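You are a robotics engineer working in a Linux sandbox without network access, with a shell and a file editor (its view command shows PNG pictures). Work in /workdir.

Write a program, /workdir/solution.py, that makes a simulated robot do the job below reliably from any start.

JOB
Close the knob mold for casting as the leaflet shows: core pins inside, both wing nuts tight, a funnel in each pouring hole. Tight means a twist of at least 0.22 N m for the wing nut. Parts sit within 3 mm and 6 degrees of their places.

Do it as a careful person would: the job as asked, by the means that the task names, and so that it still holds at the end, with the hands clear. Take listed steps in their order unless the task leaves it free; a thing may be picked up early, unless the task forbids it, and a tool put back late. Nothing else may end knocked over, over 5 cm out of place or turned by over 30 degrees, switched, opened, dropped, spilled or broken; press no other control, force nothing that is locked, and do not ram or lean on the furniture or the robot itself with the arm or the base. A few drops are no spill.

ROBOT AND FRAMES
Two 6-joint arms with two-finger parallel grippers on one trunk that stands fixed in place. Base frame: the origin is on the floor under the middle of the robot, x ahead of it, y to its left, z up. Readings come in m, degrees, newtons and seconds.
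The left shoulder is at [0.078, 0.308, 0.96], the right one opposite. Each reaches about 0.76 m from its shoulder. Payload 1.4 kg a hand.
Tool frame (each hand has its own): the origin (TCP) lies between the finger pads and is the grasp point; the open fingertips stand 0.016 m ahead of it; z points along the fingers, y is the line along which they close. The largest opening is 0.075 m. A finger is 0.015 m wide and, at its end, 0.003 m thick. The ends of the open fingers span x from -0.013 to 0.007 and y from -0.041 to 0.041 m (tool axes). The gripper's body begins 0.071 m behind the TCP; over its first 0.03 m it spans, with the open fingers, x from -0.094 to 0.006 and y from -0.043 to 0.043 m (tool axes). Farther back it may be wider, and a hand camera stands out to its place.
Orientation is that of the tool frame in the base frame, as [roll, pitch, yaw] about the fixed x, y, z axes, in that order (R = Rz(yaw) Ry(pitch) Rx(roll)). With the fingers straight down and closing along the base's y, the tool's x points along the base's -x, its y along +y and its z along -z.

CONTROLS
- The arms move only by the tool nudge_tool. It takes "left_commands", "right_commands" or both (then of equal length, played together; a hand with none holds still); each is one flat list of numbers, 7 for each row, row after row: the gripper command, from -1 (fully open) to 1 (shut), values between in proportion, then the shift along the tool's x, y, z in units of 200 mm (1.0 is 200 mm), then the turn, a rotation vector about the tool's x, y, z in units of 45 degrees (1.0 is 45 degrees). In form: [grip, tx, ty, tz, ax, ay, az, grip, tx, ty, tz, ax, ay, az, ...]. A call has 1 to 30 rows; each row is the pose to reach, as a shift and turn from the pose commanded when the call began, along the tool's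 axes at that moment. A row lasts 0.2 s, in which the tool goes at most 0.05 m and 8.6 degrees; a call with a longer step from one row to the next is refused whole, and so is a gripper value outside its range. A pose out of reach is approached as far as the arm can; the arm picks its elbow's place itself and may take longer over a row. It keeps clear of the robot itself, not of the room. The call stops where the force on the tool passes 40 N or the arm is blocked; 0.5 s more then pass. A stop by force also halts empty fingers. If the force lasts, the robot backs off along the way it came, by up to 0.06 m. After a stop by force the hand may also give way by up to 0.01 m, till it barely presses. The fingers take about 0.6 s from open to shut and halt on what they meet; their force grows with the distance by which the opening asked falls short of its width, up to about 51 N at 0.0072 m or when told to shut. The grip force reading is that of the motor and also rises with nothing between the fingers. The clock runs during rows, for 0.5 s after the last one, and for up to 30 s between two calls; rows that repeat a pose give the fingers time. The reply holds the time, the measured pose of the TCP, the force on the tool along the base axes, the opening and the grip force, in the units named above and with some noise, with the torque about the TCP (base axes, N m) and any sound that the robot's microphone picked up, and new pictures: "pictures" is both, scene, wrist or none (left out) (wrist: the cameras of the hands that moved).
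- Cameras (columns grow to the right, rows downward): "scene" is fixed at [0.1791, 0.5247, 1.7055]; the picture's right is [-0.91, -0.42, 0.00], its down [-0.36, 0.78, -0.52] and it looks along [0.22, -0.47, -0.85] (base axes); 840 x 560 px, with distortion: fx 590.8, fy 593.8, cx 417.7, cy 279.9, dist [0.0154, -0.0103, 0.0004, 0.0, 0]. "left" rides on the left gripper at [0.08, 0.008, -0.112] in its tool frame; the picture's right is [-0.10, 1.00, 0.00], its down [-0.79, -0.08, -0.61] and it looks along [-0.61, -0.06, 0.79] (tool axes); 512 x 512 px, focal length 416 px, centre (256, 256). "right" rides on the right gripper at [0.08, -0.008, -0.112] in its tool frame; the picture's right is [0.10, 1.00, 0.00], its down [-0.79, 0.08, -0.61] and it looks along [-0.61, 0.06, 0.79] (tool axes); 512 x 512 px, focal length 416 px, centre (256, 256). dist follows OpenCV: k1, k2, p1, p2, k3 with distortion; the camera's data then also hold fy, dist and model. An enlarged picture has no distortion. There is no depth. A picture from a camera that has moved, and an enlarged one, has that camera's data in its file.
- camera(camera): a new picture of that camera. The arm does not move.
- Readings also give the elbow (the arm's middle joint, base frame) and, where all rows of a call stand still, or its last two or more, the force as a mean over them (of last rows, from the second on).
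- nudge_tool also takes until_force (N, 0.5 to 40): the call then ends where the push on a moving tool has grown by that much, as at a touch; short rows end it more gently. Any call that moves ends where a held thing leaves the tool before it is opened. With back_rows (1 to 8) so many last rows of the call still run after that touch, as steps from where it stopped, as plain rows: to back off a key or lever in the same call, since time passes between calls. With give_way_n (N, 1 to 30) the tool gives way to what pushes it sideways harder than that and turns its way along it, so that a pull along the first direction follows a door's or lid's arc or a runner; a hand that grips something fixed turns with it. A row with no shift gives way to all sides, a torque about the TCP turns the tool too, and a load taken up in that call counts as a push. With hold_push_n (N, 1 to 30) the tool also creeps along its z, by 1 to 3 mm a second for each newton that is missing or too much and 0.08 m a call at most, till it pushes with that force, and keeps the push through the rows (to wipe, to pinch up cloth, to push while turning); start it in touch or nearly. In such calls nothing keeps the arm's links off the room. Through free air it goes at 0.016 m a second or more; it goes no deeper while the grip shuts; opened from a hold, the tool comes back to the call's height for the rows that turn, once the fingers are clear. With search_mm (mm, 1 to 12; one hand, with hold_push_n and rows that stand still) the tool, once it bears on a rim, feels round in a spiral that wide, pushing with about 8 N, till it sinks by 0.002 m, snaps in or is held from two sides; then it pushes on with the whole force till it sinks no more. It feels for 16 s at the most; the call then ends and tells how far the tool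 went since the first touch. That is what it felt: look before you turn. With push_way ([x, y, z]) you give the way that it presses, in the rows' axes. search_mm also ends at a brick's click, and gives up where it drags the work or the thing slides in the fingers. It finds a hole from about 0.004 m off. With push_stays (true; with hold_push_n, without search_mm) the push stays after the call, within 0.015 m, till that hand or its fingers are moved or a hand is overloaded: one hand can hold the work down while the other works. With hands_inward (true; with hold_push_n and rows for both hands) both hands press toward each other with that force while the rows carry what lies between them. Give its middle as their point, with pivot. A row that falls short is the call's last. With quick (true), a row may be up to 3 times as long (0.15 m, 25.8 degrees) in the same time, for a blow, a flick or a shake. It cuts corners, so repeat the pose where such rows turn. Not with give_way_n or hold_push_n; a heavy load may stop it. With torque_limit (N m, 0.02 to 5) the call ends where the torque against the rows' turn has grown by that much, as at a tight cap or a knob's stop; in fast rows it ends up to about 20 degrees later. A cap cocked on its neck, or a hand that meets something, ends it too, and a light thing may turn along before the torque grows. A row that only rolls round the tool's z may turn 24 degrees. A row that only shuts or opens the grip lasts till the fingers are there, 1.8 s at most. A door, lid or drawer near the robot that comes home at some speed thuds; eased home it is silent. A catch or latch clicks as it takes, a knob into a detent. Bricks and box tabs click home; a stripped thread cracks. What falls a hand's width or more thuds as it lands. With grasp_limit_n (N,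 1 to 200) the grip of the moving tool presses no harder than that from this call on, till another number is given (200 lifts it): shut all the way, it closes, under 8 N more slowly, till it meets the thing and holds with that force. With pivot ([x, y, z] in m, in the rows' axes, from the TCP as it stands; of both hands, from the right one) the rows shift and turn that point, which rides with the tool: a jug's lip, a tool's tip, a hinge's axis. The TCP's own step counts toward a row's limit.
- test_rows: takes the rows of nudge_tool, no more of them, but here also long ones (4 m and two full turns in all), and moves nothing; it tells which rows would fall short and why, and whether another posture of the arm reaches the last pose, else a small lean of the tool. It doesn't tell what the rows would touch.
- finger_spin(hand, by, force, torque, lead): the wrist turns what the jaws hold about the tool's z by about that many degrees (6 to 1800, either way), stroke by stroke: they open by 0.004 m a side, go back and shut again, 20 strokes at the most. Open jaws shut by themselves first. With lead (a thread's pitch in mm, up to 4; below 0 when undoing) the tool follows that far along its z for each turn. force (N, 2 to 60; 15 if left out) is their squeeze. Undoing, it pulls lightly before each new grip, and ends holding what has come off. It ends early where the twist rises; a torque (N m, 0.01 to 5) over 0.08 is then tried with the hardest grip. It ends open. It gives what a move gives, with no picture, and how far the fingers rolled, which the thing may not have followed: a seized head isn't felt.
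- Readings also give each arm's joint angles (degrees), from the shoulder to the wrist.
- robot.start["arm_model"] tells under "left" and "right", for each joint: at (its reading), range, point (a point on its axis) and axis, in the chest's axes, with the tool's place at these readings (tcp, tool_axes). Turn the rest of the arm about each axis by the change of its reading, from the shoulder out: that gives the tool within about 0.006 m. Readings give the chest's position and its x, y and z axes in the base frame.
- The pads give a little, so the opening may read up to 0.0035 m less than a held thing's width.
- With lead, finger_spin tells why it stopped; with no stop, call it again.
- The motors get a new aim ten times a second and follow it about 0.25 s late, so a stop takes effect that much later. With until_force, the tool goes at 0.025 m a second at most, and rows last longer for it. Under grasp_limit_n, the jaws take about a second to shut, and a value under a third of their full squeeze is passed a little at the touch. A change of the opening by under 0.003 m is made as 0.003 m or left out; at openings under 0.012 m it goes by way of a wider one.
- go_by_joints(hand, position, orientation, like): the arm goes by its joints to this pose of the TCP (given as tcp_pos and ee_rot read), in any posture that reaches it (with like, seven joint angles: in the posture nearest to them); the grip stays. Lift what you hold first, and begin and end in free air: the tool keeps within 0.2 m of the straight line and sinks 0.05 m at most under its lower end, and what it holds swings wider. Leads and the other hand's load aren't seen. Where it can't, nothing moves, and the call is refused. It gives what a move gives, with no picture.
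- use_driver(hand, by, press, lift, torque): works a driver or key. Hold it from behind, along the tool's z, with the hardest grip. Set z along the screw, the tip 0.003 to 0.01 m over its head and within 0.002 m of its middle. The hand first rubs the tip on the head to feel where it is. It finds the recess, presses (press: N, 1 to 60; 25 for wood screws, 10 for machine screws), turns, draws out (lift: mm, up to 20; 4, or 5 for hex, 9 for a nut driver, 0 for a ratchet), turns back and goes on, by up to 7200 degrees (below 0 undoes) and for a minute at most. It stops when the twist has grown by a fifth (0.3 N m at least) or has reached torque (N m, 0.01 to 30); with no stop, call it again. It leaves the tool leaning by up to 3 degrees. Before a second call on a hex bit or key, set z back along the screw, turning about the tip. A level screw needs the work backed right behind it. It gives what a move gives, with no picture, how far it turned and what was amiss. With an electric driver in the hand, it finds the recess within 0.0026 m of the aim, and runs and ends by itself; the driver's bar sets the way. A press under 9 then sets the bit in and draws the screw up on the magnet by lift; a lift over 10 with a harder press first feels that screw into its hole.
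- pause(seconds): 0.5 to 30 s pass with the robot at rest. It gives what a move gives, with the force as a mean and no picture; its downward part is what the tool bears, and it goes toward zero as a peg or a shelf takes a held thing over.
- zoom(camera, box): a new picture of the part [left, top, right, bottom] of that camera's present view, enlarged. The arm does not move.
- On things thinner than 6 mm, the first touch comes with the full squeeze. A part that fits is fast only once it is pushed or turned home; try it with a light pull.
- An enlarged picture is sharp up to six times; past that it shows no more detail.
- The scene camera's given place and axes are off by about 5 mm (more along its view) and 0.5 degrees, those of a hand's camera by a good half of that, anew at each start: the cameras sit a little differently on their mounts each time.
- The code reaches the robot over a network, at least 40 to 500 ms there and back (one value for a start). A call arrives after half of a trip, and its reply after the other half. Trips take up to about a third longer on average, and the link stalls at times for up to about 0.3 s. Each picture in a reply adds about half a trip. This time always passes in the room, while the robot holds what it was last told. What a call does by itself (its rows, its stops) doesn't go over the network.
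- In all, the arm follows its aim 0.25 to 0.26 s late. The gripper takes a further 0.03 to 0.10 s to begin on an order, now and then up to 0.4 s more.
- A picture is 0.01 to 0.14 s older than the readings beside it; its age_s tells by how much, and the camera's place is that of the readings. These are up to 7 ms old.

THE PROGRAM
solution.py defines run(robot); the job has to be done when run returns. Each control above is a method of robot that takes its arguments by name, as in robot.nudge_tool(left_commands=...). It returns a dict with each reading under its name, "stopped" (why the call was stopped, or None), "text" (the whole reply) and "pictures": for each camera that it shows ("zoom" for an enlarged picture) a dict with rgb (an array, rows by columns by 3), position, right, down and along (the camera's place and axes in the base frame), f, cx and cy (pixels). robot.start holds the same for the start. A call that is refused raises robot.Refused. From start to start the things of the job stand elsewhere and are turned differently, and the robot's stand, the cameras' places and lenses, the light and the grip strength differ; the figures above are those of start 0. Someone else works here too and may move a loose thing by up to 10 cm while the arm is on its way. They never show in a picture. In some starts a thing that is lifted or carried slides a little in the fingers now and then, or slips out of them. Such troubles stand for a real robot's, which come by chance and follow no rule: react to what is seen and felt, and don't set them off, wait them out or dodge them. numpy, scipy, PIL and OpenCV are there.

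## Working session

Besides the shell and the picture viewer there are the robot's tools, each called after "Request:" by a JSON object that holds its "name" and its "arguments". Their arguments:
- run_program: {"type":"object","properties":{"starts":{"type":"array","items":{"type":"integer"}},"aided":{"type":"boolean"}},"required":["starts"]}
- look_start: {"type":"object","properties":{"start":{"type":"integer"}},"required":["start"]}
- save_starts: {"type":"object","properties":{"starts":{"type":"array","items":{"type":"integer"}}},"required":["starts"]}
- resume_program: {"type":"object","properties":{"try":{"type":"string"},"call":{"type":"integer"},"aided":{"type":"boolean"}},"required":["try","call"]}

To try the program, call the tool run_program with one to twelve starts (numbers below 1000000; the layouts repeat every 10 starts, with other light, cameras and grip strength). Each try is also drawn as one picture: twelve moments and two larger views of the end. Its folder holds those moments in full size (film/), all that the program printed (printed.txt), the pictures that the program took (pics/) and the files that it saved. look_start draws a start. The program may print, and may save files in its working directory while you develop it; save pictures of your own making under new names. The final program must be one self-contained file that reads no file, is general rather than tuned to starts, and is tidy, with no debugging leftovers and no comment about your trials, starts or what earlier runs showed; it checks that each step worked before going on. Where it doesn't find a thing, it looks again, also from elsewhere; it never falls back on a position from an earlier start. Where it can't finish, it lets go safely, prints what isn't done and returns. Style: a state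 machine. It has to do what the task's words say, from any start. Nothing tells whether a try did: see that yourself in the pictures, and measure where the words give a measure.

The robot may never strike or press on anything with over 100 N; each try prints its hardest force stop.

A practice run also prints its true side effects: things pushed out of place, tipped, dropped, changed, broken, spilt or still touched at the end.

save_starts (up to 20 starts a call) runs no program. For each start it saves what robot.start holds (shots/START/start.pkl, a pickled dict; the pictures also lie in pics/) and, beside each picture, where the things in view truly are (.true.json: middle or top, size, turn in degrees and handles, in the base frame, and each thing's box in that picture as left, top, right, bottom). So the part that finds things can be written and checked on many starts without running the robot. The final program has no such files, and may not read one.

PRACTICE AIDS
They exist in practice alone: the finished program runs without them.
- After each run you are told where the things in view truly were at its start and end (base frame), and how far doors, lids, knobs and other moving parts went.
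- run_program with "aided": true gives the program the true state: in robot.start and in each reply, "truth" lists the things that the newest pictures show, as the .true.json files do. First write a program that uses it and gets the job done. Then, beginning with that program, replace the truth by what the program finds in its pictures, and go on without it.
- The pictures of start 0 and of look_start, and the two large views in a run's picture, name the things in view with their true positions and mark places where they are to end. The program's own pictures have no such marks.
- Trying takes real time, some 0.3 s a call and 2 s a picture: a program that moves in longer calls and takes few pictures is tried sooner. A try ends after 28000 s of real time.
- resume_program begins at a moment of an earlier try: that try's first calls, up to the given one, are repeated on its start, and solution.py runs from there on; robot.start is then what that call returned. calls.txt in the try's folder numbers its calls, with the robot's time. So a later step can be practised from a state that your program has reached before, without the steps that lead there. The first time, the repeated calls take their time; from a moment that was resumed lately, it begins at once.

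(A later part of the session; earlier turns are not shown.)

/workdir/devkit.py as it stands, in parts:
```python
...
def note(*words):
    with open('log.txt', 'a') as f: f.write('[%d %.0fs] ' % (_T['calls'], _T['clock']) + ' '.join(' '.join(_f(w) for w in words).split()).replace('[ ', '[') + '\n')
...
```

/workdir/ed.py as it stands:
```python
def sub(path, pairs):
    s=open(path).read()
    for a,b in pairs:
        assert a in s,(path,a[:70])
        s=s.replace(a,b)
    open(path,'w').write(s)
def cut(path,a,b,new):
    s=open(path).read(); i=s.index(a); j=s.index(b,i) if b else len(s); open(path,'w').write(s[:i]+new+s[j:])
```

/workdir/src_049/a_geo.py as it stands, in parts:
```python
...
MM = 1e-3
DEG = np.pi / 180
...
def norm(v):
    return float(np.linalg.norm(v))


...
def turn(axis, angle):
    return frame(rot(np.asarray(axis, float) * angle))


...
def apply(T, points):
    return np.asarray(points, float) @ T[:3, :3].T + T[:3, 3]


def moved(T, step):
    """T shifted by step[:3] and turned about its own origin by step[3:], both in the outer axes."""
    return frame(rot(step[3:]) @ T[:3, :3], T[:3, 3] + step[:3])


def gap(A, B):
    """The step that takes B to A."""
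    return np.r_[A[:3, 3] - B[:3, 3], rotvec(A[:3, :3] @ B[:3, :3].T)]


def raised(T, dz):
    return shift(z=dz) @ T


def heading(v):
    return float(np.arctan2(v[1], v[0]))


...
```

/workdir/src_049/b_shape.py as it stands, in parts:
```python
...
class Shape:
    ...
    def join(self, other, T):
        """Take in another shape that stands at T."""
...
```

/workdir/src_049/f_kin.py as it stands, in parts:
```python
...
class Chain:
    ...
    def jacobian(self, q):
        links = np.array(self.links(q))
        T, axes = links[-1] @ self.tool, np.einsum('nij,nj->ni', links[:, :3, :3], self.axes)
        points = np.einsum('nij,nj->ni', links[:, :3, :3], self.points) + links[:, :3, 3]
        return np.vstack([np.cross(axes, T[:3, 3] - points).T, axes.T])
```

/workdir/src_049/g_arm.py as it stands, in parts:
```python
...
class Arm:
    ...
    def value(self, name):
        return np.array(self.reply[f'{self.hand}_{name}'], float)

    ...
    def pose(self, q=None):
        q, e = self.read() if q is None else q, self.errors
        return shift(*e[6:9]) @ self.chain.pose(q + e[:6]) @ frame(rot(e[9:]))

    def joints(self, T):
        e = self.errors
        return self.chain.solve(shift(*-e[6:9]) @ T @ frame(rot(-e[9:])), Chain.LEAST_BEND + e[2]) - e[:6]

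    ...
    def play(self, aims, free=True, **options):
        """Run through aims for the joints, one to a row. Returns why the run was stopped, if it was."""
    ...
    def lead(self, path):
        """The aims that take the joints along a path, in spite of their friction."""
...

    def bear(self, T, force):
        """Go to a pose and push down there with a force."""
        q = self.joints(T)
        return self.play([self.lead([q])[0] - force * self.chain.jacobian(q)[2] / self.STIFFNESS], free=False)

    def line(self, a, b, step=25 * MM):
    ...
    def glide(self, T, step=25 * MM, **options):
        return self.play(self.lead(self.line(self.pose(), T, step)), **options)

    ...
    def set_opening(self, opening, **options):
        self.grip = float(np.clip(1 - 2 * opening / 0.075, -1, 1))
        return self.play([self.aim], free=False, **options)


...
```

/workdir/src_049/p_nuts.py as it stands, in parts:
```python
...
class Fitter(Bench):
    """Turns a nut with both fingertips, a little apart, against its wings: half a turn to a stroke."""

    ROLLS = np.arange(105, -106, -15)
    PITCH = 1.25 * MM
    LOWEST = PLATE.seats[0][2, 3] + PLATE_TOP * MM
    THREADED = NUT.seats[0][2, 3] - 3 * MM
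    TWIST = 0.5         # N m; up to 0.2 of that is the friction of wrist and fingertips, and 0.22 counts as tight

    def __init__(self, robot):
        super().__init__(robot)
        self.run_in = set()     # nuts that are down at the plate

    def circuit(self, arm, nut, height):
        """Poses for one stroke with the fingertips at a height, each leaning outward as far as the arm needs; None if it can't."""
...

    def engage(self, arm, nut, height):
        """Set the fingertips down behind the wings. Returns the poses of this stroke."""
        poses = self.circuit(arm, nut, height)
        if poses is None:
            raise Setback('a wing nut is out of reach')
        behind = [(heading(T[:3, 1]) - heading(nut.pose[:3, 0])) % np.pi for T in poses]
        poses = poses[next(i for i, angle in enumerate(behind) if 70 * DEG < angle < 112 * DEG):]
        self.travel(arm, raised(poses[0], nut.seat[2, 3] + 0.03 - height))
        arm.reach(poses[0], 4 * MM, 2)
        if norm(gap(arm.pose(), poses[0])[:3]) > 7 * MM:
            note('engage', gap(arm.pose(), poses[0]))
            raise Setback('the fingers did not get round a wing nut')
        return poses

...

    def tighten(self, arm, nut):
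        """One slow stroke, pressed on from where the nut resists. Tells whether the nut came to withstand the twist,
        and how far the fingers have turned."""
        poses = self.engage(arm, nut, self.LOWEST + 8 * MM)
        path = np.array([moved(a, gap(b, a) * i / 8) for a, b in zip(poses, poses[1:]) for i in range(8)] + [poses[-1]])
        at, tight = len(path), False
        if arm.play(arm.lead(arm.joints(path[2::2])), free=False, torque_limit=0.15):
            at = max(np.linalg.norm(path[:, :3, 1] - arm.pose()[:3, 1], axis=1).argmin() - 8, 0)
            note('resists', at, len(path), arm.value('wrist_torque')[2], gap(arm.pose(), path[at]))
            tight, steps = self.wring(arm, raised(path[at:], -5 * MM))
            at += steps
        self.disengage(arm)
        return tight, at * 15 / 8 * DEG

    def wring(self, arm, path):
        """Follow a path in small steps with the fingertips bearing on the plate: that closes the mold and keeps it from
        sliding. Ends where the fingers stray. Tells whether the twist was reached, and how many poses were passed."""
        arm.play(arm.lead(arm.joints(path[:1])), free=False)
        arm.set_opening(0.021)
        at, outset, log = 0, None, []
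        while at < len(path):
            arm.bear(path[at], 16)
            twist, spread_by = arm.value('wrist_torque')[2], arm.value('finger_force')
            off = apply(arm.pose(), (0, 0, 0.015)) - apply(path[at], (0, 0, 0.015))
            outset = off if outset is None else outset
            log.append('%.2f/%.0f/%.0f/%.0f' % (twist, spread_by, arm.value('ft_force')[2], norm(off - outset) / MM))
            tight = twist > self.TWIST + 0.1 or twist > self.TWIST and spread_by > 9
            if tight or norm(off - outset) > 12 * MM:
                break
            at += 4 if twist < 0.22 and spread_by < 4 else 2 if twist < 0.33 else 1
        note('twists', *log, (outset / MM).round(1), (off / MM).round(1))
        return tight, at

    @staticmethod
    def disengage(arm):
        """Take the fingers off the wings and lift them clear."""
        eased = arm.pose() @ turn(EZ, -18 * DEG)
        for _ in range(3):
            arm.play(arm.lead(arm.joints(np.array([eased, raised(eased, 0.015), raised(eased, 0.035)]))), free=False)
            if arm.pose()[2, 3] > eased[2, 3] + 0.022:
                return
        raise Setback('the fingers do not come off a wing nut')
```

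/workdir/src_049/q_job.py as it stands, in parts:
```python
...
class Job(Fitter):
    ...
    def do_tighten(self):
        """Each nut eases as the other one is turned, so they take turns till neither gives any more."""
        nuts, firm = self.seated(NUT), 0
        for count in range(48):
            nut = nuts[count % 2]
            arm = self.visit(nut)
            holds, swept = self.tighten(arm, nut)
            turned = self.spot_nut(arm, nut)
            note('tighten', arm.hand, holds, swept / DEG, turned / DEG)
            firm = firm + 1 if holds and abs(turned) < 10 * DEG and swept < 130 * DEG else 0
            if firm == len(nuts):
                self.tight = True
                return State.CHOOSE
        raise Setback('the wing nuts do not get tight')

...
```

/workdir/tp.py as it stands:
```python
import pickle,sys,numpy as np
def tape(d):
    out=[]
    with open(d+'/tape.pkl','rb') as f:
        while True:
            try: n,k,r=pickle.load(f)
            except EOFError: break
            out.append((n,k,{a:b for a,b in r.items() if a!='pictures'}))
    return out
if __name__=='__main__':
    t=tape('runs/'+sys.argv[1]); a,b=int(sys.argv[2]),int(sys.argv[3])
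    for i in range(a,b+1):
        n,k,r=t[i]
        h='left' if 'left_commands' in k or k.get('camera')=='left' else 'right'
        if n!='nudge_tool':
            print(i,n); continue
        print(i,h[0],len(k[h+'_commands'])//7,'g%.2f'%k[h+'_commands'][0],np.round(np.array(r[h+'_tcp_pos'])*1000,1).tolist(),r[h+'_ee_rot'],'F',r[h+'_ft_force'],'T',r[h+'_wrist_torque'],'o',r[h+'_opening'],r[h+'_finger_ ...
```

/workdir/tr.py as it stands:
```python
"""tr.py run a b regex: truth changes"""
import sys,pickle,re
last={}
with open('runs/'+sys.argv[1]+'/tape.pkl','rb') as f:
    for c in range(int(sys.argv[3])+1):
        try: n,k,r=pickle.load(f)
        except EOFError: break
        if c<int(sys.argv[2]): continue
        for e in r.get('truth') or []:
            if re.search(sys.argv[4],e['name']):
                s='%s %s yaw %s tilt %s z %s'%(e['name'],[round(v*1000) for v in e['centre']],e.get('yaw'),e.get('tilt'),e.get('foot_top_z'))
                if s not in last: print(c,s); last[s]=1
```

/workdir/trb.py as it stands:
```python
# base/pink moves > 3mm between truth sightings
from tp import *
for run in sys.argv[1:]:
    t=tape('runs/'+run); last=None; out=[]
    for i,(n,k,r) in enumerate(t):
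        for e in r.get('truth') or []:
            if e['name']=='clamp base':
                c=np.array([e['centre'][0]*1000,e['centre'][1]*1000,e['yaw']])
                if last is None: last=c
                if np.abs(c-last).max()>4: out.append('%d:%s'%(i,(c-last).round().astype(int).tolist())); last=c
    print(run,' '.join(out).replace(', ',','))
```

```bash
cd /workdir && for s in 98 99 91; do echo "== $s"; sed -n '/>> TIGHTEN/,$p' runs/049_start$s/log.txt | grep -E "resists|twists|tighten|SETBACK|<nudge" | cut -c1-230 | head -50; done
```

```text
== 98
[557 1233s] tighten left False 212 0.0933
[567 1264s] tighten left False 212 0.653
[577 1293s] tighten left False 212 -0.429
[587 1326s] tighten left False 212 0.909
[597 1356s] tighten left False 212 -1.45
[607 1388s] tighten left False 212 -0.794
[613 1412s] <nudge_tool> {'torque_limit': 0.15} stopped in row 29 (left hand): the torque grew by the amount asked; the commanded pose is now the measured one
[613 1412s] resists 46 113 0.01 [0.5 2.4 1.7 0.1 0.3 -14.6]
[633 1428s] twists 0.08/0/13/0 0.17/0/24/3 0.07/0/16/4 0.08/0/12/5 0.08/0/13/7 0.13/0/14/8 0.12/0/13/9 0.15/0/14/10 0.07/0/14/11 0.10/1/16/12 0.15/0/14/12 0.15/1/14/11 0.15/1/14/11 0.23/0/15/11 0.17/0/13/10 0.16/4/15/11 0.15/2/16/
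[636 1430s] tighten left False 218 24
[644 1452s] <nudge_tool> {'torque_limit': 0.15} stopped in row 11 (left hand): the torque grew by the amount asked; the commanded pose is now the measured one
[644 1452s] resists 9 113 0.03 [-2.8 0.6 0.5 -0.2 0.9 -14.5]
[656 1462s] twists -0.07/0/14/0 0.10/1/13/1 0.18/0/13/3 0.12/1/13/4 0.16/1/13/6 0.07/1/12/8 0.12/2/12/9 0.11/1/12/11 0.13/0/20/12 0.18/2/13/13 [-1.5 6.5 -5.2] [11.8 6. -4.3]
[659 1463s] tighten left False 84.4 59.3
[665 1480s] <nudge_tool> {'torque_limit': 0.15} stopped in row 17 (left hand): the torque grew by the amount asked; the commanded pose is now the measured one
[665 1480s] resists 21 113 0.08 [-1.9 2.5 1.5 0.4 0.7 -14.6]
[673 1488s] twists 0.07/0/14/0 0.07/0/13/1 0.24/3/15/1 0.29/7/12/2 0.37/18/14/2 0.51/18/12/2 [5.6 6.6 -4. ] [7.8 6. -3.7]
[674 1489s] <nudge_tool> {} stopped in row 4 (left hand): the held thing left the tool; the commanded pose is now the measured one
[677 1490s] tighten left True 63.8 8.35
[683 1508s] <nudge_tool> {'torque_limit': 0.15} stopped in row 19 (left hand): the torque grew by the amount asked; the commanded pose is now the measured one
[683 1508s] resists 24 97 0.03 [-1.3 0.9 2.3 -0.1 0.6 -15.3]
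[695 1517s] twists 0.00/0/12/0 0.07/0/10/2 0.13/1/13/3 0.13/1/9/4 0.08/1/11/5 0.06/1/12/6 0.11/1/14/8 0.05/0/10/9 0.11/1/14/11 0.10/1/12/13 [6.9 5.5 -4.7] [10.3 -7.4 -4.4]
[698 1519s] tighten left False 112 62.7
[704 1536s] <nudge_tool> {'torque_limit': 0.15} stopped in row 20 (left hand): the torque grew by the amount asked; the commanded pose is now the measured one
[704 1536s] resists 27 113 0.06 [-0.2 2.8 2.1 0.2 0.7 -14.3]
[710 1542s] twists 0.04/1/16/0 0.27/6/13/2 0.34/10/11/2 0.51/18/11/2 [6. 5.7 -4.7] [5.2 3.5 -4.5]
[711 1543s] <nudge_tool> {} stopped in row 4 (left hand): the held thing left the tool; the commanded pose is now the measured one
[714 1544s] tighten left True 63.8 1.09
[720 1559s] <nudge_tool> {'torque_limit': 0.15} stopped in row 19 (left hand): the torque grew by the amount asked; the commanded pose is now the measured one
[720 1559s] resists 24 65 0.08 [-0.3 2. -2. -0.1 0.1 -15.8]
[731 1568s] twists 0.04/0/14/0 0.14/0/13/2 0.09/1/13/2 0.14/0/13/3 0.12/0/14/5 0.15/0/13/6 0.21/1/13/6 0.28/5/13/5 0.58/11/13/5 [3.7 -2.4 -4.6] [-0.5 0.3 -4.6]
[732 1570s] <nudge_tool> {} stopped in row 4 (left hand): the held thing left the tool; the commanded pose is now the measured one
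[735 1571s] tighten left True 101 43.5
[741 1590s] <nudge_tool> {'torque_limit': 0.15} stopped in row 20 (left hand): the torque grew by the amount asked; the commanded pose is now the measured one
[741 1590s] resists 26 113 0.11 [0.1 2. 2.1 0.1 0.7 -15.8]
[744 1593s] <nudge_tool> {} stopped in row 1 (left hand): the force on the tool passed its limit at 40 N (the readings are from after the stop); the commanded pose is now the measured one
[746 1595s] twists 0.00/0/1/0 0.49/43/14/4 0.55/43/11/4 [3. 3.8 -2. ] [4.2 1.5 -4.6]
[749 1596s] tighten left True 58.1 -0.0606
[755 1613s] <nudge_tool> {'torque_limit': 0.15} stopped in row 9 (left hand): the torque grew by the amount asked; the commanded pose is now the measured one
[755 1613s] resists 5 113 0.03 [4.9 0.9 0.5 -0.2 -0.4 -15. ]
[761 1619s] twists -0.07/1/14/0 0.07/0/11/2 0.31/5/12/3 0.55/17/20/3 [3.4 2.8 -5.2] [4.8 0.5 -6.2]
[762 1620s] <nudge_tool> {} stopped in row 4 (left hand): the held thing left the tool; the commanded pose is now the measured one
[765 1621s] tighten left True 28.1 -0.158
== 99
[481 1188s] tighten left False 212 1.1
[491 1215s] tighten left False 137 78.5
[501 1247s] tighten left False 212 -1.43
[511 1280s] tighten left False 212 0.132
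[518 1308s] <nudge_tool> {'torque_limit': 0.15} stopped in row 3 (left hand): the torque grew by the amount asked; the commanded pose is now the measured one
[518 1308s] resists 55 113 0.06 [6.4 -0.6 -1.4 -0.7 -1.5 -14.9]
[519 1310s] <nudge_tool> {} stopped in row 2 (left hand): the held thing left the tool; the commanded pose is now the measured one
[521 1313s] <nudge_tool> {} stopped in row 2 (left hand): the held thing left the tool; the commanded pose is now the measured one
[530 1322s] twists 0.01/0/5/0 0.08/2/11/3 0.14/2/13/5 0.14/1/14/6 0.16/2/14/7 0.11/2/14/8 0.17/1/14/10 0.11/2/14/11 0.16/1/14/12 0.17/1/14/13 [5.3 -1.5 -2.4] [0.5 -13. -5.3]
[533 1324s] tighten left False 171 -30.1
[539 1342s] <nudge_tool> {'torque_limit': 0.15} stopped in row 10 (left hand): the torque grew by the amount asked; the commanded pose is now the measured one
[539 1342s] resists 8 113 0 [-3.1 1.8 0.2 -0.5 -1.2 -14.7]
[569 1375s] <nudge_tool> {} stopped in row 1 (left hand): the held thing left the tool; the commanded pose is now the measured one
[577 1384s] twists -0.04/0/19/0 0.09/1/14/1 0.11/1/10/3 0.15/0/22/5 0.07/0/14/6 0.06/0/12/7 0.10/0/17/7 0.26/0/12/9 0.12/0/12/8 0.11/0/12/9 0.22/1/13/8 0.24/1/16/9 0.22/0/26/9 0.22/1/11/10 0.15/2/12/9 0.07/3/11/9 0.21/4/17/10 0.24
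[580 1386s] tighten left True 199 -15.5
[586 1404s] <nudge_tool> {'torque_limit': 0.15} stopped in row 18 (left hand): the torque grew by the amount asked; the commanded pose is now the measured one
[586 1404s] resists 25 49 0.18 [0.1 -0.1 -0.7 -0.1 -0.2 -14.4]
[594 1412s] twists 0.00/0/12/0 0.11/0/12/1 0.19/0/12/1 0.18/1/12/1 0.09/1/12/1 0.13/0/14/1 [-1.8 -2. -5.2] [-2.7 -1.3 -5.7]
[597 1414s] tighten left False 91.9 36
[604 1440s] <nudge_tool> {'torque_limit': 0.15} stopped in row 19 (right hand): the torque grew by the amount asked; the commanded pose is now the measured one
[604 1440s] resists 24 89 0.01 [0.3 -0.6 -1.5 -0.1 -0.1 -15.7]
[610 1447s] twists -0.01/0/14/0 0.37/5/10/2 0.52/6/12/2 0.67/8/11/2 [-1.8 -0.7 -7.1] [-0.9 -2.6 -6.3]
[611 1449s] <nudge_tool> {} stopped in row 4 (right hand): the held thing left the tool; the commanded pose is now the measured one
[614 1450s] tighten right True 56.2 -1.07
[621 1475s] <nudge_tool> {'torque_limit': 0.15} stopped in row 15 (left hand): the torque grew by the amount asked; the commanded pose is now the measured one
[621 1475s] resists 17 113 0.07 [-1.9 2.5 -0.8 0.2 1.1 -14.7]
[630 1485s] twists 0.03/0/15/0 0.09/2/14/1 0.14/2/14/3 0.11/4/14/4 0.35/10/14/5 0.40/12/14/5 0.52/17/14/5 [-1. 4.6 -6.5] [4.3 4. -6.6]
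[631 1487s] <nudge_tool> {} stopped in row 5 (left hand): the held thing left the tool; the commanded pose is now the measured one
[636 1490s] tighten left True 65.6 17.7
[643 1512s] <nudge_tool> {'torque_limit': 0.15} stopped in row 9 (left hand): the torque grew by the amount asked; the commanded pose is now the measured one
[643 1512s] resists 5 113 0.06 [-3.5 1.6 1.4 0.3 0.9 -15.7]
[648 1518s] twists -0.07/0/18/0 0.38/15/16/7 0.56/15/12/6 [-3.5 2.6 -1.3] [-4.9 5.1 -6.8]
[649 1520s] <nudge_tool> {} stopped in row 3 (left hand): the held thing left the tool; the commanded pose is now the measured one
[652 1521s] tighten left True 18.8 1.82
[658 1544s] <nudge_tool> {'torque_limit': 0.15} stopped in row 22 (left hand): the torque grew by the amount asked; the commanded pose is now the measured one
[658 1544s] resists 33 113 0.05 [4.1 4.5 -1.5 0.2 -0.6 -15.8]
[659 1546s] <nudge_tool> {} stopped in row 3 (left hand): the held thing left the tool; the commanded pose is now the measured one
[663 1550s] twists 0.21/15/14/0 0.45/17/14/1 0.56/19/10/1 [0.8 2.4 -4.2] [0.9 2. -4.2]
[664 1551s] <nudge_tool> {} stopped in row 5 (left hand): the held thing left the tool; the commanded pose is now the measured one
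[667 1553s] tighten left True 67.5 -0.309
== 91
[615 1629s] <nudge_tool> {'torque_limit': 0.15} stopped in row 26 (right hand): the held thing left the tool; the commanded pose is now the measured one
[615 1629s] resists 103 113 0.01 [7.7 -5.1 0.2 -1. 0.9 -15.6]
[620 1635s] twists 0.03/0/13/0 0.12/1/14/2 0.10/0/14/4 [0.2 -2.1 -6. ] [-0.7 -5.7 -6.5]
[623 1636s] tighten right False 216 21
[636 1680s] tighten left False 212 -5.6
[646 1719s] <nudge_tool> {'torque_limit': 0.15} stopped in row 13 (right hand): the torque grew by the amount asked; the commanded pose is now the measured one
[646 1719s] resists 73 113 0.08 [9.4 1.8 -0.4 2.3 1.3 -15.6]
[647 1721s] <nudge_tool> {} stopped in row 3 (right hand): the held thing left the tool; the commanded pose is now the measured one
[653 1729s] <nudge_tool> {} stopped in row 1 (right hand): the held thing left the tool; the commanded pose is now the measured one
[654 1730s] <nudge_tool> {} stopped in row 1 (right hand): the held thing left the tool; the commanded pose is now the measured one
[658 1735s] twists -0.03/1/14/0 0.07/2/17/2 0.04/3/14/2 0.03/3/18/2 0.00/1/3/3 -0.01/0/1/3 0.08/2/15/2 0.08/2/14/3 0.08/2/17/3 0.03/1/19/3 [2.2 -1.6 -1.8] [1.3 -3.6 -0.3]
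[659 1736s] <nudge_tool> {} stopped in row 2 (right hand): the force on the tool passed its limit at 40 N (the readings are from after the stop); the commanded pose is now the measured one
[662 1738s] tighten right False 212 -15
[669 1761s] <nudge_tool> {'torque_limit': 0.15} stopped in row 10 (left hand): the torque grew by the amount asked; the commanded pose is now the measured one
[669 1761s] resists 7 113 0.03 [-2.3 -2.3 2.6 -0.5 -2.1 -14.4]
[691 1786s] <nudge_tool> {} stopped in row 1 (left hand): the held thing left the tool; the commanded pose is now the measured one
[709 1805s] twists -0.02/0/14/0 0.17/1/15/1 0.12/0/12/3 0.15/0/13/3 0.16/0/11/5 0.17/0/13/5 0.20/0/14/6 0.27/0/16/6 0.23/1/13/7 0.16/1/15/8 0.22/1/23/8 0.18/1/14/8 0.15/1/14/8 0.20/1/15/9 0.18/2/15/9 0.21/5/13/10 0.20/6/12/9 0.27/
[712 1807s] tighten left False 218 27.9
[718 1828s] <nudge_tool> {'torque_limit': 0.15} stopped in row 22 (left hand): the torque grew by the amount asked; the commanded pose is now the measured one
[718 1828s] resists 32 65 0.05 [3.7 -2.8 7.1 4.3 -2.8 -13.3]
[721 1832s] <nudge_tool> {} stopped in row 3 (left hand): the held thing left the tool; the commanded pose is now the measured one
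[724 1836s] twists 0.00/0/2/0 0.11/0/15/9 0.07/0/14/10 0.16/0/25/19 [4.4 -0.6 4. ] [-5. -0.7 -12.2]
[727 1838s] tighten left False 82.5 49.2
[734 1861s] <nudge_tool> {'torque_limit': 0.15} stopped in row 16 (left hand): the torque grew by the amount asked; the commanded pose is now the measured one
[734 1861s] resists 21 113 0.08 [-0.8 1.4 0.4 0.6 -2.5 -14.9]
[762 1891s] twists -0.03/0/16/0 0.09/0/11/4 0.09/0/13/5 0.08/0/15/6 0.14/0/15/5 0.19/0/12/6 0.15/0/12/6 0.10/1/12/7 0.14/1/11/7 0.11/1/12/7 0.16/3/16/7 0.24/6/13/7 0.18/7/12/6 0.18/6/18/6 0.13/4/12/5 0.15/3/13/5 0.12/3/14/4 0.18/4
[765 1893s] tighten left False 216 -1.93
[772 1920s] <nudge_tool> {'torque_limit': 0.15} stopped in row 19 (right hand): the torque grew by the amount asked; the commanded pose is now the measured one
[772 1920s] resists 24 97 0.12 [3.5 -0.1 -1.5 3.1 1.2 -15.3]
[784 1933s] twists -0.02/0/13/0 0.10/0/15/4 0.11/0/16/5 0.13/0/12/7 0.12/0/11/7 0.13/1/14/8 0.18/4/16/8 0.23/6/14/8 0.15/2/16/5 0.59/12/16/5 [0.5 0.7 -3. ] [1.5 -3.8 -3.2]
[785 1935s] <nudge_tool> {} stopped in row 3 (right hand): the held thing left the tool; the commanded pose is now the measured one
[788 1937s] tighten right True 105 43.7
[795 1964s] <nudge_tool> {'torque_limit': 0.15} stopped in row 15 (left hand): the torque grew by the amount asked; the commanded pose is now the measured one
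[795 1964s] resists 18 113 0.01 [-1.6 1.7 0.1 0.4 -1.8 -14.3]
[821 1993s] twists 0.00/1/15/0 0.16/0/25/3 0.08/0/16/3 0.11/0/15/2 0.13/0/13/6 0.13/0/15/8 0.20/0/24/9 0.11/0/15/9 0.14/0/14/9 0.15/0/14/9 0.16/2/13/9 0.23/5/16/8 0.13/4/14/8 0.20/6/14/7 0.16/7/15/7 0.20/6/15/7 0.14/4/16/7 0.20/6/
[824 1994s] tighten left False 176 -25.8
[831 2021s] <nudge_tool> {'torque_limit': 0.15} stopped in row 19 (right hand): the torque grew by the amount asked; the commanded pose is now the measured one
[831 2021s] resists 25 73 0.05 [4.5 -0.4 -1. 2.9 1.5 -15. ]
[838 2029s] twists -0.03/0/18/0 0.19/4/17/3 0.35/9/15/3 0.50/11/16/3 0.58/14/17/3 [-0.6 -3. -0.5] [2.1 -4.7 -0. ]
[839 2031s] <nudge_tool> {} stopped in row 4 (right hand): the held thing left the tool; the commanded pose is now the measured one
[842 2032s] tighten right True 61.9 -0.693
[849 2056s] <nudge_tool> {'torque_limit': 0.15} stopped in row 8 (left hand): the torque grew by the amount asked; the commanded pose is now the measured one
[849 2056s] resists 5 113 -0.02 [-2.2 -1.5 1.8 -0.7 -2. -15.8]
[883 2093s] twists -0.03/0/16/0 0.15/0/11/1 0.10/0/10/2 0.10/0/13/4 0.09/0/14/6 0.12/0/12/4 0.20/0/14/7 0.22/0/15/7 0.26/0/12/7 0.18/0/16/7 0.17/1/15/7 0.15/2/15/7 0.19/1/14/8 0.15/1/13/8 0.17/2/10/7 0.17/5/14/7 0.17/4/16/6 0.25/6
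[886 2094s] tighten left False 216 28.4
[893 2121s] <nudge_tool> {'torque_limit': 0.15} stopped in row 18 (right hand): the torque grew by the amount asked; the commanded pose is now the measured one
[893 2121s] resists 24 73 0.02 [3.8 -0.5 -3.9 3.1 1.7 -14.8]
[898 2127s] twists 0.00/0/15/0 0.13/1/16/3 0.54/11/14/4 [-1.6 -3.7 -3.1] [1.1 -6. -3. ]
[899 2129s] <nudge_tool> {} stopped in row 3 (right hand): the held thing left the tool; the commanded pose is now the measured one
[902 2130s] tighten right True 60 0.693
```

```bash
cd /workdir; python3 trb.py 049_start9{0,1,2,3,4,5,6,7,8,9} 2>&1 | cut -c1-330
```

```text
049_start90 
049_start91 276:[-6,1,-4] 515:[-9,-6,-2] 950:[-4,-5,-2]
049_start92 
049_start93 713:[4,2,-5]
049_start94 
049_start95 715:[-3,-1,-5]
049_start96 
049_start97 
049_start98 745:[9,-2,-7] 755:[-4,1,-9]
049_start99 578:[4,1,-5] 587:[-8,0,-8]
```

```bash
cd /workdir && python3 tp.py 049_start98 739 757 | cut -c1-200; echo; python3 tp.py 049_start91 655 661 | cut -c1-200; python3 tr.py 049_start98 735 766 'base|nut' | cut -c1-200
```

```text
739 l 20 g0.31 [372.1, 99.0, 874.3] [179.1, 1.6, -107.8] F [-0.3, 0.1, 1.1] T [0.0, 0.07, -0.04] o 0.0255 0.0  
740 l 3 g0.31 [371.7, 99.1, 851.7] [179.3, 1.5, -107.3] F [-0.2, -0.2, 2.2] T [0.02, 0.03, -0.05] o 0.0255 0.0  
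741 l 30 g0.31 [370.3, 102.5, 852.6] [178.3, -0.7, -172.0] F [0.6, -0.1, -0.3] T [-0.04, 0.0, 0.11] o 0.026 2.6 stopped in row 20 (left hand): the torqu 
742 l 3 g0.31 [373.8, 101.1, 847.9] [178.8, 1.5, -157.2] F [0.9, -0.6, 1.3] T [0.0, 0.02, -0.02] o 0.0257 0.2  
743 l 1 g0.44 [372.7, 102.7, 847.6] [178.4, 1.6, -157.2] F [2.0, -0.9, 1.7] T [0.06, -0.02, -0.01] o 0.0208 0.0  
744 l 1 g0.44 [372.9, 104.2, 843.3] [178.3, 1.5, -157.1] F [0.6, -0.1, 1.3] T [-0.03, 0.0, 0.0] o 0.0205 0.1 stopped in row 1 (left hand): the force  
745 l 2 g0.44 [374.0, 102.5, 840.5] [178.2, 0.6, -161.8] F [-2.0, 3.7, 14.3] T [-0.35, -0.04, 0.49] o 0.0182 43.2  
746 l 1 g0.44 [374.1, 102.4, 840.8] [178.3, 0.6, -161.9] F [0.5, 1.5, 11.3] T [-0.31, -0.02, 0.55] o 0.0182 42.9  
747 l 5 g0.44 [372.7, 102.6, 874.8] [178.5, 1.1, -143.7] F [-0.5, 0.0, -1.4] T [-0.07, -0.04, -0.01] o 0.0211 0.1  
748 camera
749 zoom
750 l 14 g0.31 [391.7, 264.6, 882.4] [178.7, -0.7, 173.8] F [1.0, -1.6, 1.6] T [0.03, 0.05, -0.03] o 0.026 0.1  
751 camera
752 zoom
753 l 20 g0.31 [393.7, 260.0, 871.2] [178.7, 1.5, -81.3] F [-1.4, 0.0, 0.7] T [0.03, 0.03, 0.0] o 0.026 0.1  
754 l 2 g0.31 [394.5, 259.8, 848.4] [178.8, 1.5, -81.7] F [0.2, -0.5, 0.7] T [0.02, 0.03, 0.02] o 0.026 0.2  
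755 l 30 g0.31 [399.2, 261.5, 850.0] [179.2, 0.7, -105.8] F [2.4, 0.4, 0.0] T [0.0, 0.0, 0.03] o 0.0257 0.1 stopped in row 9 (left hand): the torque 
756 l 2 g0.31 [396.7, 260.5, 846.0] [180.0, 1.0, -92.4] F [3.1, 0.4, -0.3] T [-0.02, -0.06, 0.01] o 0.0257 0.7  
757 l 1 g0.44 [398.5, 260.2, 845.9] [-179.6, 1.3, -92.3] F [3.1, 0.9, -0.3] T [-0.03, -0.05, 0.0] o 0.0208 0.0  

655 r 3 g0.44 [502.1, -59.3, 844.9] [175.8, 1.0, 127.6] F [-2.3, 1.0, 15.1] T [-0.08, -0.49, 0.08] o 0.0211 1.7  
656 r 1 g0.44 [502.6, -59.3, 845.1] [176.6, 0.4, 119.8] F [-4.8, -0.3, 14.1] T [-0.09, -0.4, 0.08] o 0.0211 2.0  
657 r 1 g0.44 [503.3, -59.3, 845.3] [177.4, 0.0, 112.7] F [-0.9, 0.7, 17.3] T [-0.21, -0.38, 0.08] o 0.0211 2.0  
658 r 1 g0.44 [504.0, -59.4, 845.1] [178.6, -0.2, 105.0] F [0.9, 1.5, 18.7] T [-0.34, -0.4, 0.03] o 0.0211 1.2  
659 r 5 g0.44 [505.2, -56.5, 842.6] [178.5, -0.6, 107.5] F [1.8, 0.0, 3.9] T [0.02, 0.0, -0.01] o 0.0207 0.1 stopped in row 2 (right hand): the force 
660 r 4 g0.44 [498.5, -62.4, 875.6] [179.4, 0.9, 123.0] F [7.5, 3.0, 1.9] T [0.0, 0.05, -0.05] o 0.0207 0.0  
661 camera
735 wing nut [373, 103, 839] yaw 52.0 tilt 0 z [0.828, 0.851]
735 wing nut [378, 266, 839] yaw -56.0 tilt 0 z [0.828, 0.851]
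735 clamp base [376, 184, 795] yaw -92.0 tilt 0 z [0.751, 0.839]
741 clamp base [375, 184, 795] yaw -92.0 tilt 0 z [0.751, 0.839]
743 wing nut [373, 102, 839] yaw 52.0 tilt 0 z [0.828, 0.851]
744 wing nut [373, 102, 839] yaw 51.0 tilt 0 z [0.827, 0.85]
744 wing nut [378, 266, 839] yaw -56.0 tilt 0 z [0.827, 0.85]
745 wing nut [373, 101, 839] yaw 46.0 tilt 0 z [0.827, 0.85]
745 wing nut [394, 264, 839] yaw -62.0 tilt 0 z [0.827, 0.85]
745 clamp base [384, 183, 795] yaw -97.0 tilt 0 z [0.751, 0.839]
747 wing nut [373, 101, 839] yaw 45.0 tilt 0 z [0.828, 0.851]
747 wing nut [394, 264, 839] yaw -62.0 tilt 0 z [0.828, 0.851]
747 clamp base [384, 182, 795] yaw -97.0 tilt 0 z [0.751, 0.839]
755 wing nut [358, 105, 839] yaw 37.0 tilt 0 z [0.828, 0.851]
755 wing nut [402, 263, 839] yaw -70.0 tilt 0 z [0.828, 0.851]
755 clamp base [380, 184, 795] yaw -106.0 tilt 0 z [0.751, 0.839]
758 wing nut [358, 105, 839] yaw 37.0 tilt 0 z [0.827, 0.85]
758 wing nut [402, 263, 839] yaw -70.0 tilt 0 z [0.827, 0.85]
762 wing nut [358, 105, 839] yaw 38.0 tilt 0 z [0.828, 0.851]
763 clamp base [380, 184, 795] yaw -105.0 tilt 0 z [0.751, 0.839]
```

```bash
cd /workdir && sed -n '/def nut_shape/,/^def /p' src/c_parts.py; sed -n '/def gripper_solids/,/^def /p' src/*.py | head -40; for s in 90 91 92 93 94 95 96 97 98 99; do echo -n "$s: "; grep -E "\] tighten " runs/049_start$s/log.txt | awk '{printf "%s%s/%s/%s ", substr($4,1,1), substr($5,1,1), $6, $7}'; echo; done
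```

```text
def nut_shape():
    shape = Shape(1).lathe([(8.5, 0), (8.5, 10.75)]).ring(0, 0, 10.75, 4.3).ring(0, 0, 0, 4.3, (0, -1), (0, -1))
    outline = [(6.55, 10.7), (8.15, 2.4), (12.2, 3.6), (21.3, 12.6), (22.3, 19.7), (18.55, 23.3), (11.7, 21.5)]
    wing = Shape(1).prism(outline, -1.7, 1.7, foot=1)
    for angle in (0, np.pi):
        shape.join(wing, turn(EZ, angle) @ turn(EX, np.pi / 2))
    return shape


def board_shape():
def gripper_solids(opening):
    """The fingers, from their cuts (z, least x, most x, thickness), and the gripper's body."""
    shape = Shape()
    half = opening / MM / 2
    for side in (-1, 1):
        for cuts in zip(FINGER_CUTS, FINGER_CUTS[1:]):
            shape.solid([(x, side * (half + y), z) for z, *ends, thick in cuts for x in ends for y in (0, thick)])
    wide = max(48, half + 25)
    return shape.solid([(x, y, z) for x in (-94, 8) for y in (-wide, wide) for z in (-64, -100)])


@lru_cache(maxsize=64)
def gripper_points(opening):
90: rF/216/14.6 lF/212/-6.46 lF/107/56.4 lF/212/1.35 lF/212/-8.01 lF/212/64.1 lF/212/-8.91 lF/182/-65.8 lF/61.9/12.8 lF/137/-42.8 lF/75/64 lF/111/52 lF/58.1/21.8 lT/43.1/5.1 lF/71.2/26.6 lT/45/-0.135 lT/107/52.4 lT/43.1/0.517 lT/46.9/1.49 
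91: rF/216/21 lF/212/-5.6 rF/212/-15 lF/218/27.9 lF/82.5/49.2 lF/216/-1.93 rT/105/43.7 lF/176/-25.8 rT/61.9/-0.693 lF/216/28.4 rT/60/0.693 lF/212/-5.74 rT/61.9/0.931 lT/37.5/5.85 
92: rF/212/5.76 lF/212/0.328 lF/122/69.7 lF/212/-0.365 lF/212/1.08 lF/176/-17.9 lT/75/57.5 lF/82.5/44.1 lT/54.4/-0.502 lT/91.9/44.9 lT/54.4/-0.834 lT/63.8/2.39 
93: lF/212/-1.26 lF/137/79.6 lF/210/10.2 lF/159/-28.4 lF/97.5/59.6 lF/91.9/34.1 lT/58.1/-0.0775 lF/161/-32.5 lT/54.4/0.242 lF/76.9/30.1 lT/58.1/0.0431 lT/152/-61.9 lT/61.9/0.562 lT/56.2/0.973 
94: rF/212/0.744 lF/212/2.86 rF/212/-0.0175 lF/212/0.000556 rF/212/-0.99 lF/97.5/70.3 rT/189/-13.2 lT/146/-84.8 rT/58.1/0.76 lT/58.1/1.97 
95: lF/212/3.3 lF/137/71.8 lF/212/1.23 lF/212/2.81 lF/212/2.11 lF/212/-0.0112 lF/178/-7.82 lT/54.4/3.22 lF/214/-17.4 lT/24.4/0.725 lT/67.5/8.52 
96: lF/212/2.55 lF/212/-0.223 lF/212/-4.06 lF/212/1.05 lF/212/0.117 lF/212/-0.166 lF/167/-28.8 lF/105/83.3 lF/95.6/41.4 lT/137/83.9 lT/52.5/2.53 lT/50.6/0.277 
97: lF/212/0.435 lF/212/-1.55 lF/212/1.45 lF/212/2.41 lF/90/66.9 lF/93.8/72.4 lF/97.5/53.5 lF/169/-67.2 lT/101/46.1 lF/73.1/38.6 lT/56.2/0.305 lT/60/0.262 
98: lF/212/0.0933 lF/212/0.653 lF/212/-0.429 lF/212/0.909 lF/212/-1.45 lF/212/-0.794 lF/218/24 lF/84.4/59.3 lT/63.8/8.35 lF/112/62.7 lT/63.8/1.09 lT/101/43.5 lT/58.1/-0.0606 lT/28.1/-0.158 
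99: lF/212/1.1 lF/137/78.5 lF/212/-1.43 lF/212/0.132 lF/171/-30.1 lT/199/-15.5 lF/91.9/36 rT/56.2/-1.07 lT/65.6/17.7 lT/18.8/1.82 lT/67.5/-0.309 
```

```bash
cd /workdir && cat > /tmp/e.py <<'EOF'
from ed import *
sub('src/g_arm.py', [('''    def bear(self, T, force):
        """Go to a pose and push down there with a force."""
        q = self.joints(T)
        return self.play([self.lead([q])[0] - force * self.chain.jacobian(q)[2] / self.STIFFNESS], free=False)
''', '''    def bear(self, T, forces):
        """Go to a pose and push down there with some forces in turn."""
        q = self.joints(T)
        return self.play(self.lead([q])[0] - np.outer(forces, self.chain.jacobian(q)[2] / self.STIFFNESS), free=False)
''')])
sub('src/p_nuts.py', [
('''    PITCH = 1.25 * MM
''', '''    FINE = 8            # steps of a slow stroke from one roll to the next
    STEP = 15 * DEG / FINE
    PITCH = 1.25 * MM
'''),
('''        self.run_in = set()     # nuts that are down at the plate
''', '''        self.run_in = set()     # nuts that are down at the plate
        self.snug = set()       # nuts that have begun to resist
'''),
('''    def engage(self, arm, nut, height):
''', '''    @staticmethod
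    def lag(T, nut):
        """How far the line of the fingers trails that of a nut's wings; they meet at about 55 degrees."""
        return (heading(T[:3, 1]) - heading(nut.pose[:3, 0])) % np.pi

    def engage(self, arm, nut, height):
'''),
('''        behind = [(heading(T[:3, 1]) - heading(nut.pose[:3, 0])) % np.pi for T in poses]
        poses = poses[next(i for i, angle in enumerate(behind) if 70 * DEG < angle < 112 * DEG):]
''', '''        poses = poses[next(i for i, T in enumerate(poses) if 70 * DEG < self.lag(T, nut) < 112 * DEG):]
'''),
])
cut('src/p_nuts.py', '    def tighten(self, arm, nut):', '    @staticmethod\n    def disengage', '''    def tighten(self, arm, nut):
        """One slow stroke, pressed on from where the nut resists. Tells whether the nut came to withstand the twist,
        and how far the fingers have turned."""
        poses = self.engage(arm, nut, self.LOWEST + 8 * MM)
        path = np.array([moved(a, gap(b, a) * i / self.FINE) for a, b in zip(poses, poses[1:]) for i in range(self.FINE)])
        at, tight = len(path), False
        if nut in self.snug:
            at = int((self.lag(path[0], nut) - 66 * DEG) / self.STEP)
        elif arm.play(arm.lead(arm.joints(path[2::2])), free=False, torque_limit=0.15):
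            at = max(np.linalg.norm(path[:, :3, 1] - arm.pose()[:3, 1], axis=1).argmin() - self.FINE, 0)
            note('resists', at, len(path), arm.value('wrist_torque')[2], gap(arm.pose(), path[at]))
            self.snug.add(nut)
        if nut in self.snug:
            tight, steps = self.wring(arm, raised(path[at:], -5 * MM))
            at += steps
        self.disengage(arm)
        return tight, at * self.STEP

    def wring(self, arm, path):
        """Follow a path in small steps with the fingertips bearing on the plate: that closes the mold and keeps it from
        sliding. Ends where the fingers stray. Tells whether the twist was reached, and how many poses were passed."""
        arm.glide(path[0], free=False)
        arm.set_opening(0.021)
        at, outset = 0, None
        while at < len(path):
            stopped = arm.bear(path[at], [16] if at else [3, 8, 16])
            twist, spread_by = arm.value('wrist_torque')[2], arm.value('finger_force')
            off = apply(arm.pose(), (0, 0, 0.015)) - apply(path[at], (0, 0, 0.015))
            outset = off if outset is None else outset
            tally('%.2f/%.0f/%.0f/%.0f' % (twist, spread_by, arm.value('ft_force')[2], norm(off - outset) / MM))
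            if 'force' in (stopped or '') or spread_by > 32 or norm(off - outset) > 12 * MM:
                break
            if twist > self.TWIST + 0.1 or twist > self.TWIST and spread_by > 9:
                return True, at
            at += 4 if twist < 0.22 and spread_by < 4 else 2 if twist < 0.33 else 1
        return False, at

''')
sub('src/q_job.py', [("note('tighten', arm.hand, holds, swept / DEG, turned / DEG)", "note('tighten', arm.hand, holds, swept / DEG, turned / DEG, tally())")])
EOF
cat ed.py; python3 /tmp/e.py; cat >> devkit.py <<'EOF'
_W = []
def tally(*w):
    if w: _W.extend(w); return
    out = ' '.join(_W); _W.clear(); return out
EOF
sed -n '/def tighten/,$p' src/p_nuts.py; grep -h "twists" runs/049_start9*/log.txt | tr ' ' '\n' | grep -E '^-?[0-9.]+/[0-9]+/' | awk -F/ '$1>0.45{print $1"/"$2"/"$4}' | tr '\n' ' '
```

```text
def sub(path, pairs):
    s=open(path).read()
    for a,b in pairs:
        assert a in s,(path,a[:70])
        s=s.replace(a,b)
    open(path,'w').write(s)
def cut(path,a,b,new):
    s=open(path).read(); i=s.index(a); j=s.index(b,i) if b else len(s); open(path,'w').write(s[:i]+new+s[j:])
    def tighten(self, arm, nut):
        """One slow stroke, pressed on from where the nut resists. Tells whether the nut came to withstand the twist,
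        and how far the fingers have turned."""
        poses = self.engage(arm, nut, self.LOWEST + 8 * MM)
        path = np.array([moved(a, gap(b, a) * i / self.FINE) for a, b in zip(poses, poses[1:]) for i in range(self.FINE)])
        at, tight = len(path), False
        if nut in self.snug:
            at = int((self.lag(path[0], nut) - 66 * DEG) / self.STEP)
        elif arm.play(arm.lead(arm.joints(path[2::2])), free=False, torque_limit=0.15):
            at = max(np.linalg.norm(path[:, :3, 1] - arm.pose()[:3, 1], axis=1).argmin() - self.FINE, 0)
            note('resists', at, len(path), arm.value('wrist_torque')[2], gap(arm.pose(), path[at]))
            self.snug.add(nut)
        if nut in self.snug:
            tight, steps = self.wring(arm, raised(path[at:], -5 * MM))
            at += steps
        self.disengage(arm)
        return tight, at * self.STEP

    def wring(self, arm, path):
        """Follow a path in small steps with the fingertips bearing on the plate: that closes the mold and keeps it from
        sliding. Ends where the fingers stray. Tells whether the twist was reached, and how many poses were passed."""
        arm.glide(path[0], free=False)
        arm.set_opening(0.021)
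        at, outset = 0, None
        while at < len(path):
            stopped = arm.bear(path[at], [16] if at else [3, 8, 16])
            twist, spread_by = arm.value('wrist_torque')[2], arm.value('finger_force')
            off = apply(arm.pose(), (0, 0, 0.015)) - apply(path[at], (0, 0, 0.015))
            outset = off if outset is None else outset
            tally('%.2f/%.0f/%.0f/%.0f' % (twist, spread_by, arm.value('ft_force')[2], norm(off - outset) / MM))
            if 'force' in (stopped or '') or spread_by > 32 or norm(off - outset) > 12 * MM:
                break
            if twist > self.TWIST + 0.1 or twist > self.TWIST and spread_by > 9:
                return True, at
            at += 4 if twist < 0.22 and spread_by < 4 else 2 if twist < 0.33 else 1
        return False, at

    @staticmethod
    def disengage(arm):
        """Take the fingers off the wings and lift them clear."""
        eased = arm.pose() @ turn(EZ, -18 * DEG)
        for _ in range(3):
            arm.play(arm.lead(arm.joints(np.array([eased, raised(eased, 0.015), raised(eased, 0.035)]))), free=False)
            if arm.pose()[2, 3] > eased[2, 3] + 0.022:
                return
        raise Setback('the fingers do not come off a wing nut')
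0.62/11/4 0.48/11/9 0.53/16/9 0.46/20/2 0.64/26/1 0.71/8/2 0.47/14/2 0.53/15/0 0.59/12/5 0.50/11/3 0.58/14/3 0.54/11/4 0.53/13/4 0.53/4/3 0.55/6/3 0.76/8/3 0.51/10/7 0.52/17/4 0.58/4/10 0.74/6/10 0.59/9/4 0.57/5/6 0.78/7/6 0.50/18/2 0.52/26/2 0.51/12/2 0.63/18/1 0.52/7/5 0.70/9/5 0.58/20/2 0.49/18/5 0.60/19/5 0.67/10/1 0.64/11/10 0.52/17/3 0.46/8/0 0.51/17/0 0.51/15/3 0.66/8/3 0.55/17/1 0.49/16/8 0.61/17/7 0.48/13/1 0.56/16/1 0.59/8/1 0.55/12/1 0.54/7/3 0.65/10/3 0.62/8/1 0.54/16/3 0.51/18/2 0.51/18/2 0.58/11/5 0.49/43/4 0.55/43/4 0.55/17/3 0.47/9/4 0.50/14/6 0.55/16/6 0.52/6/2 0.67/8/2 0.52/17/5 0.56/15/6 0.56/19/1 
```

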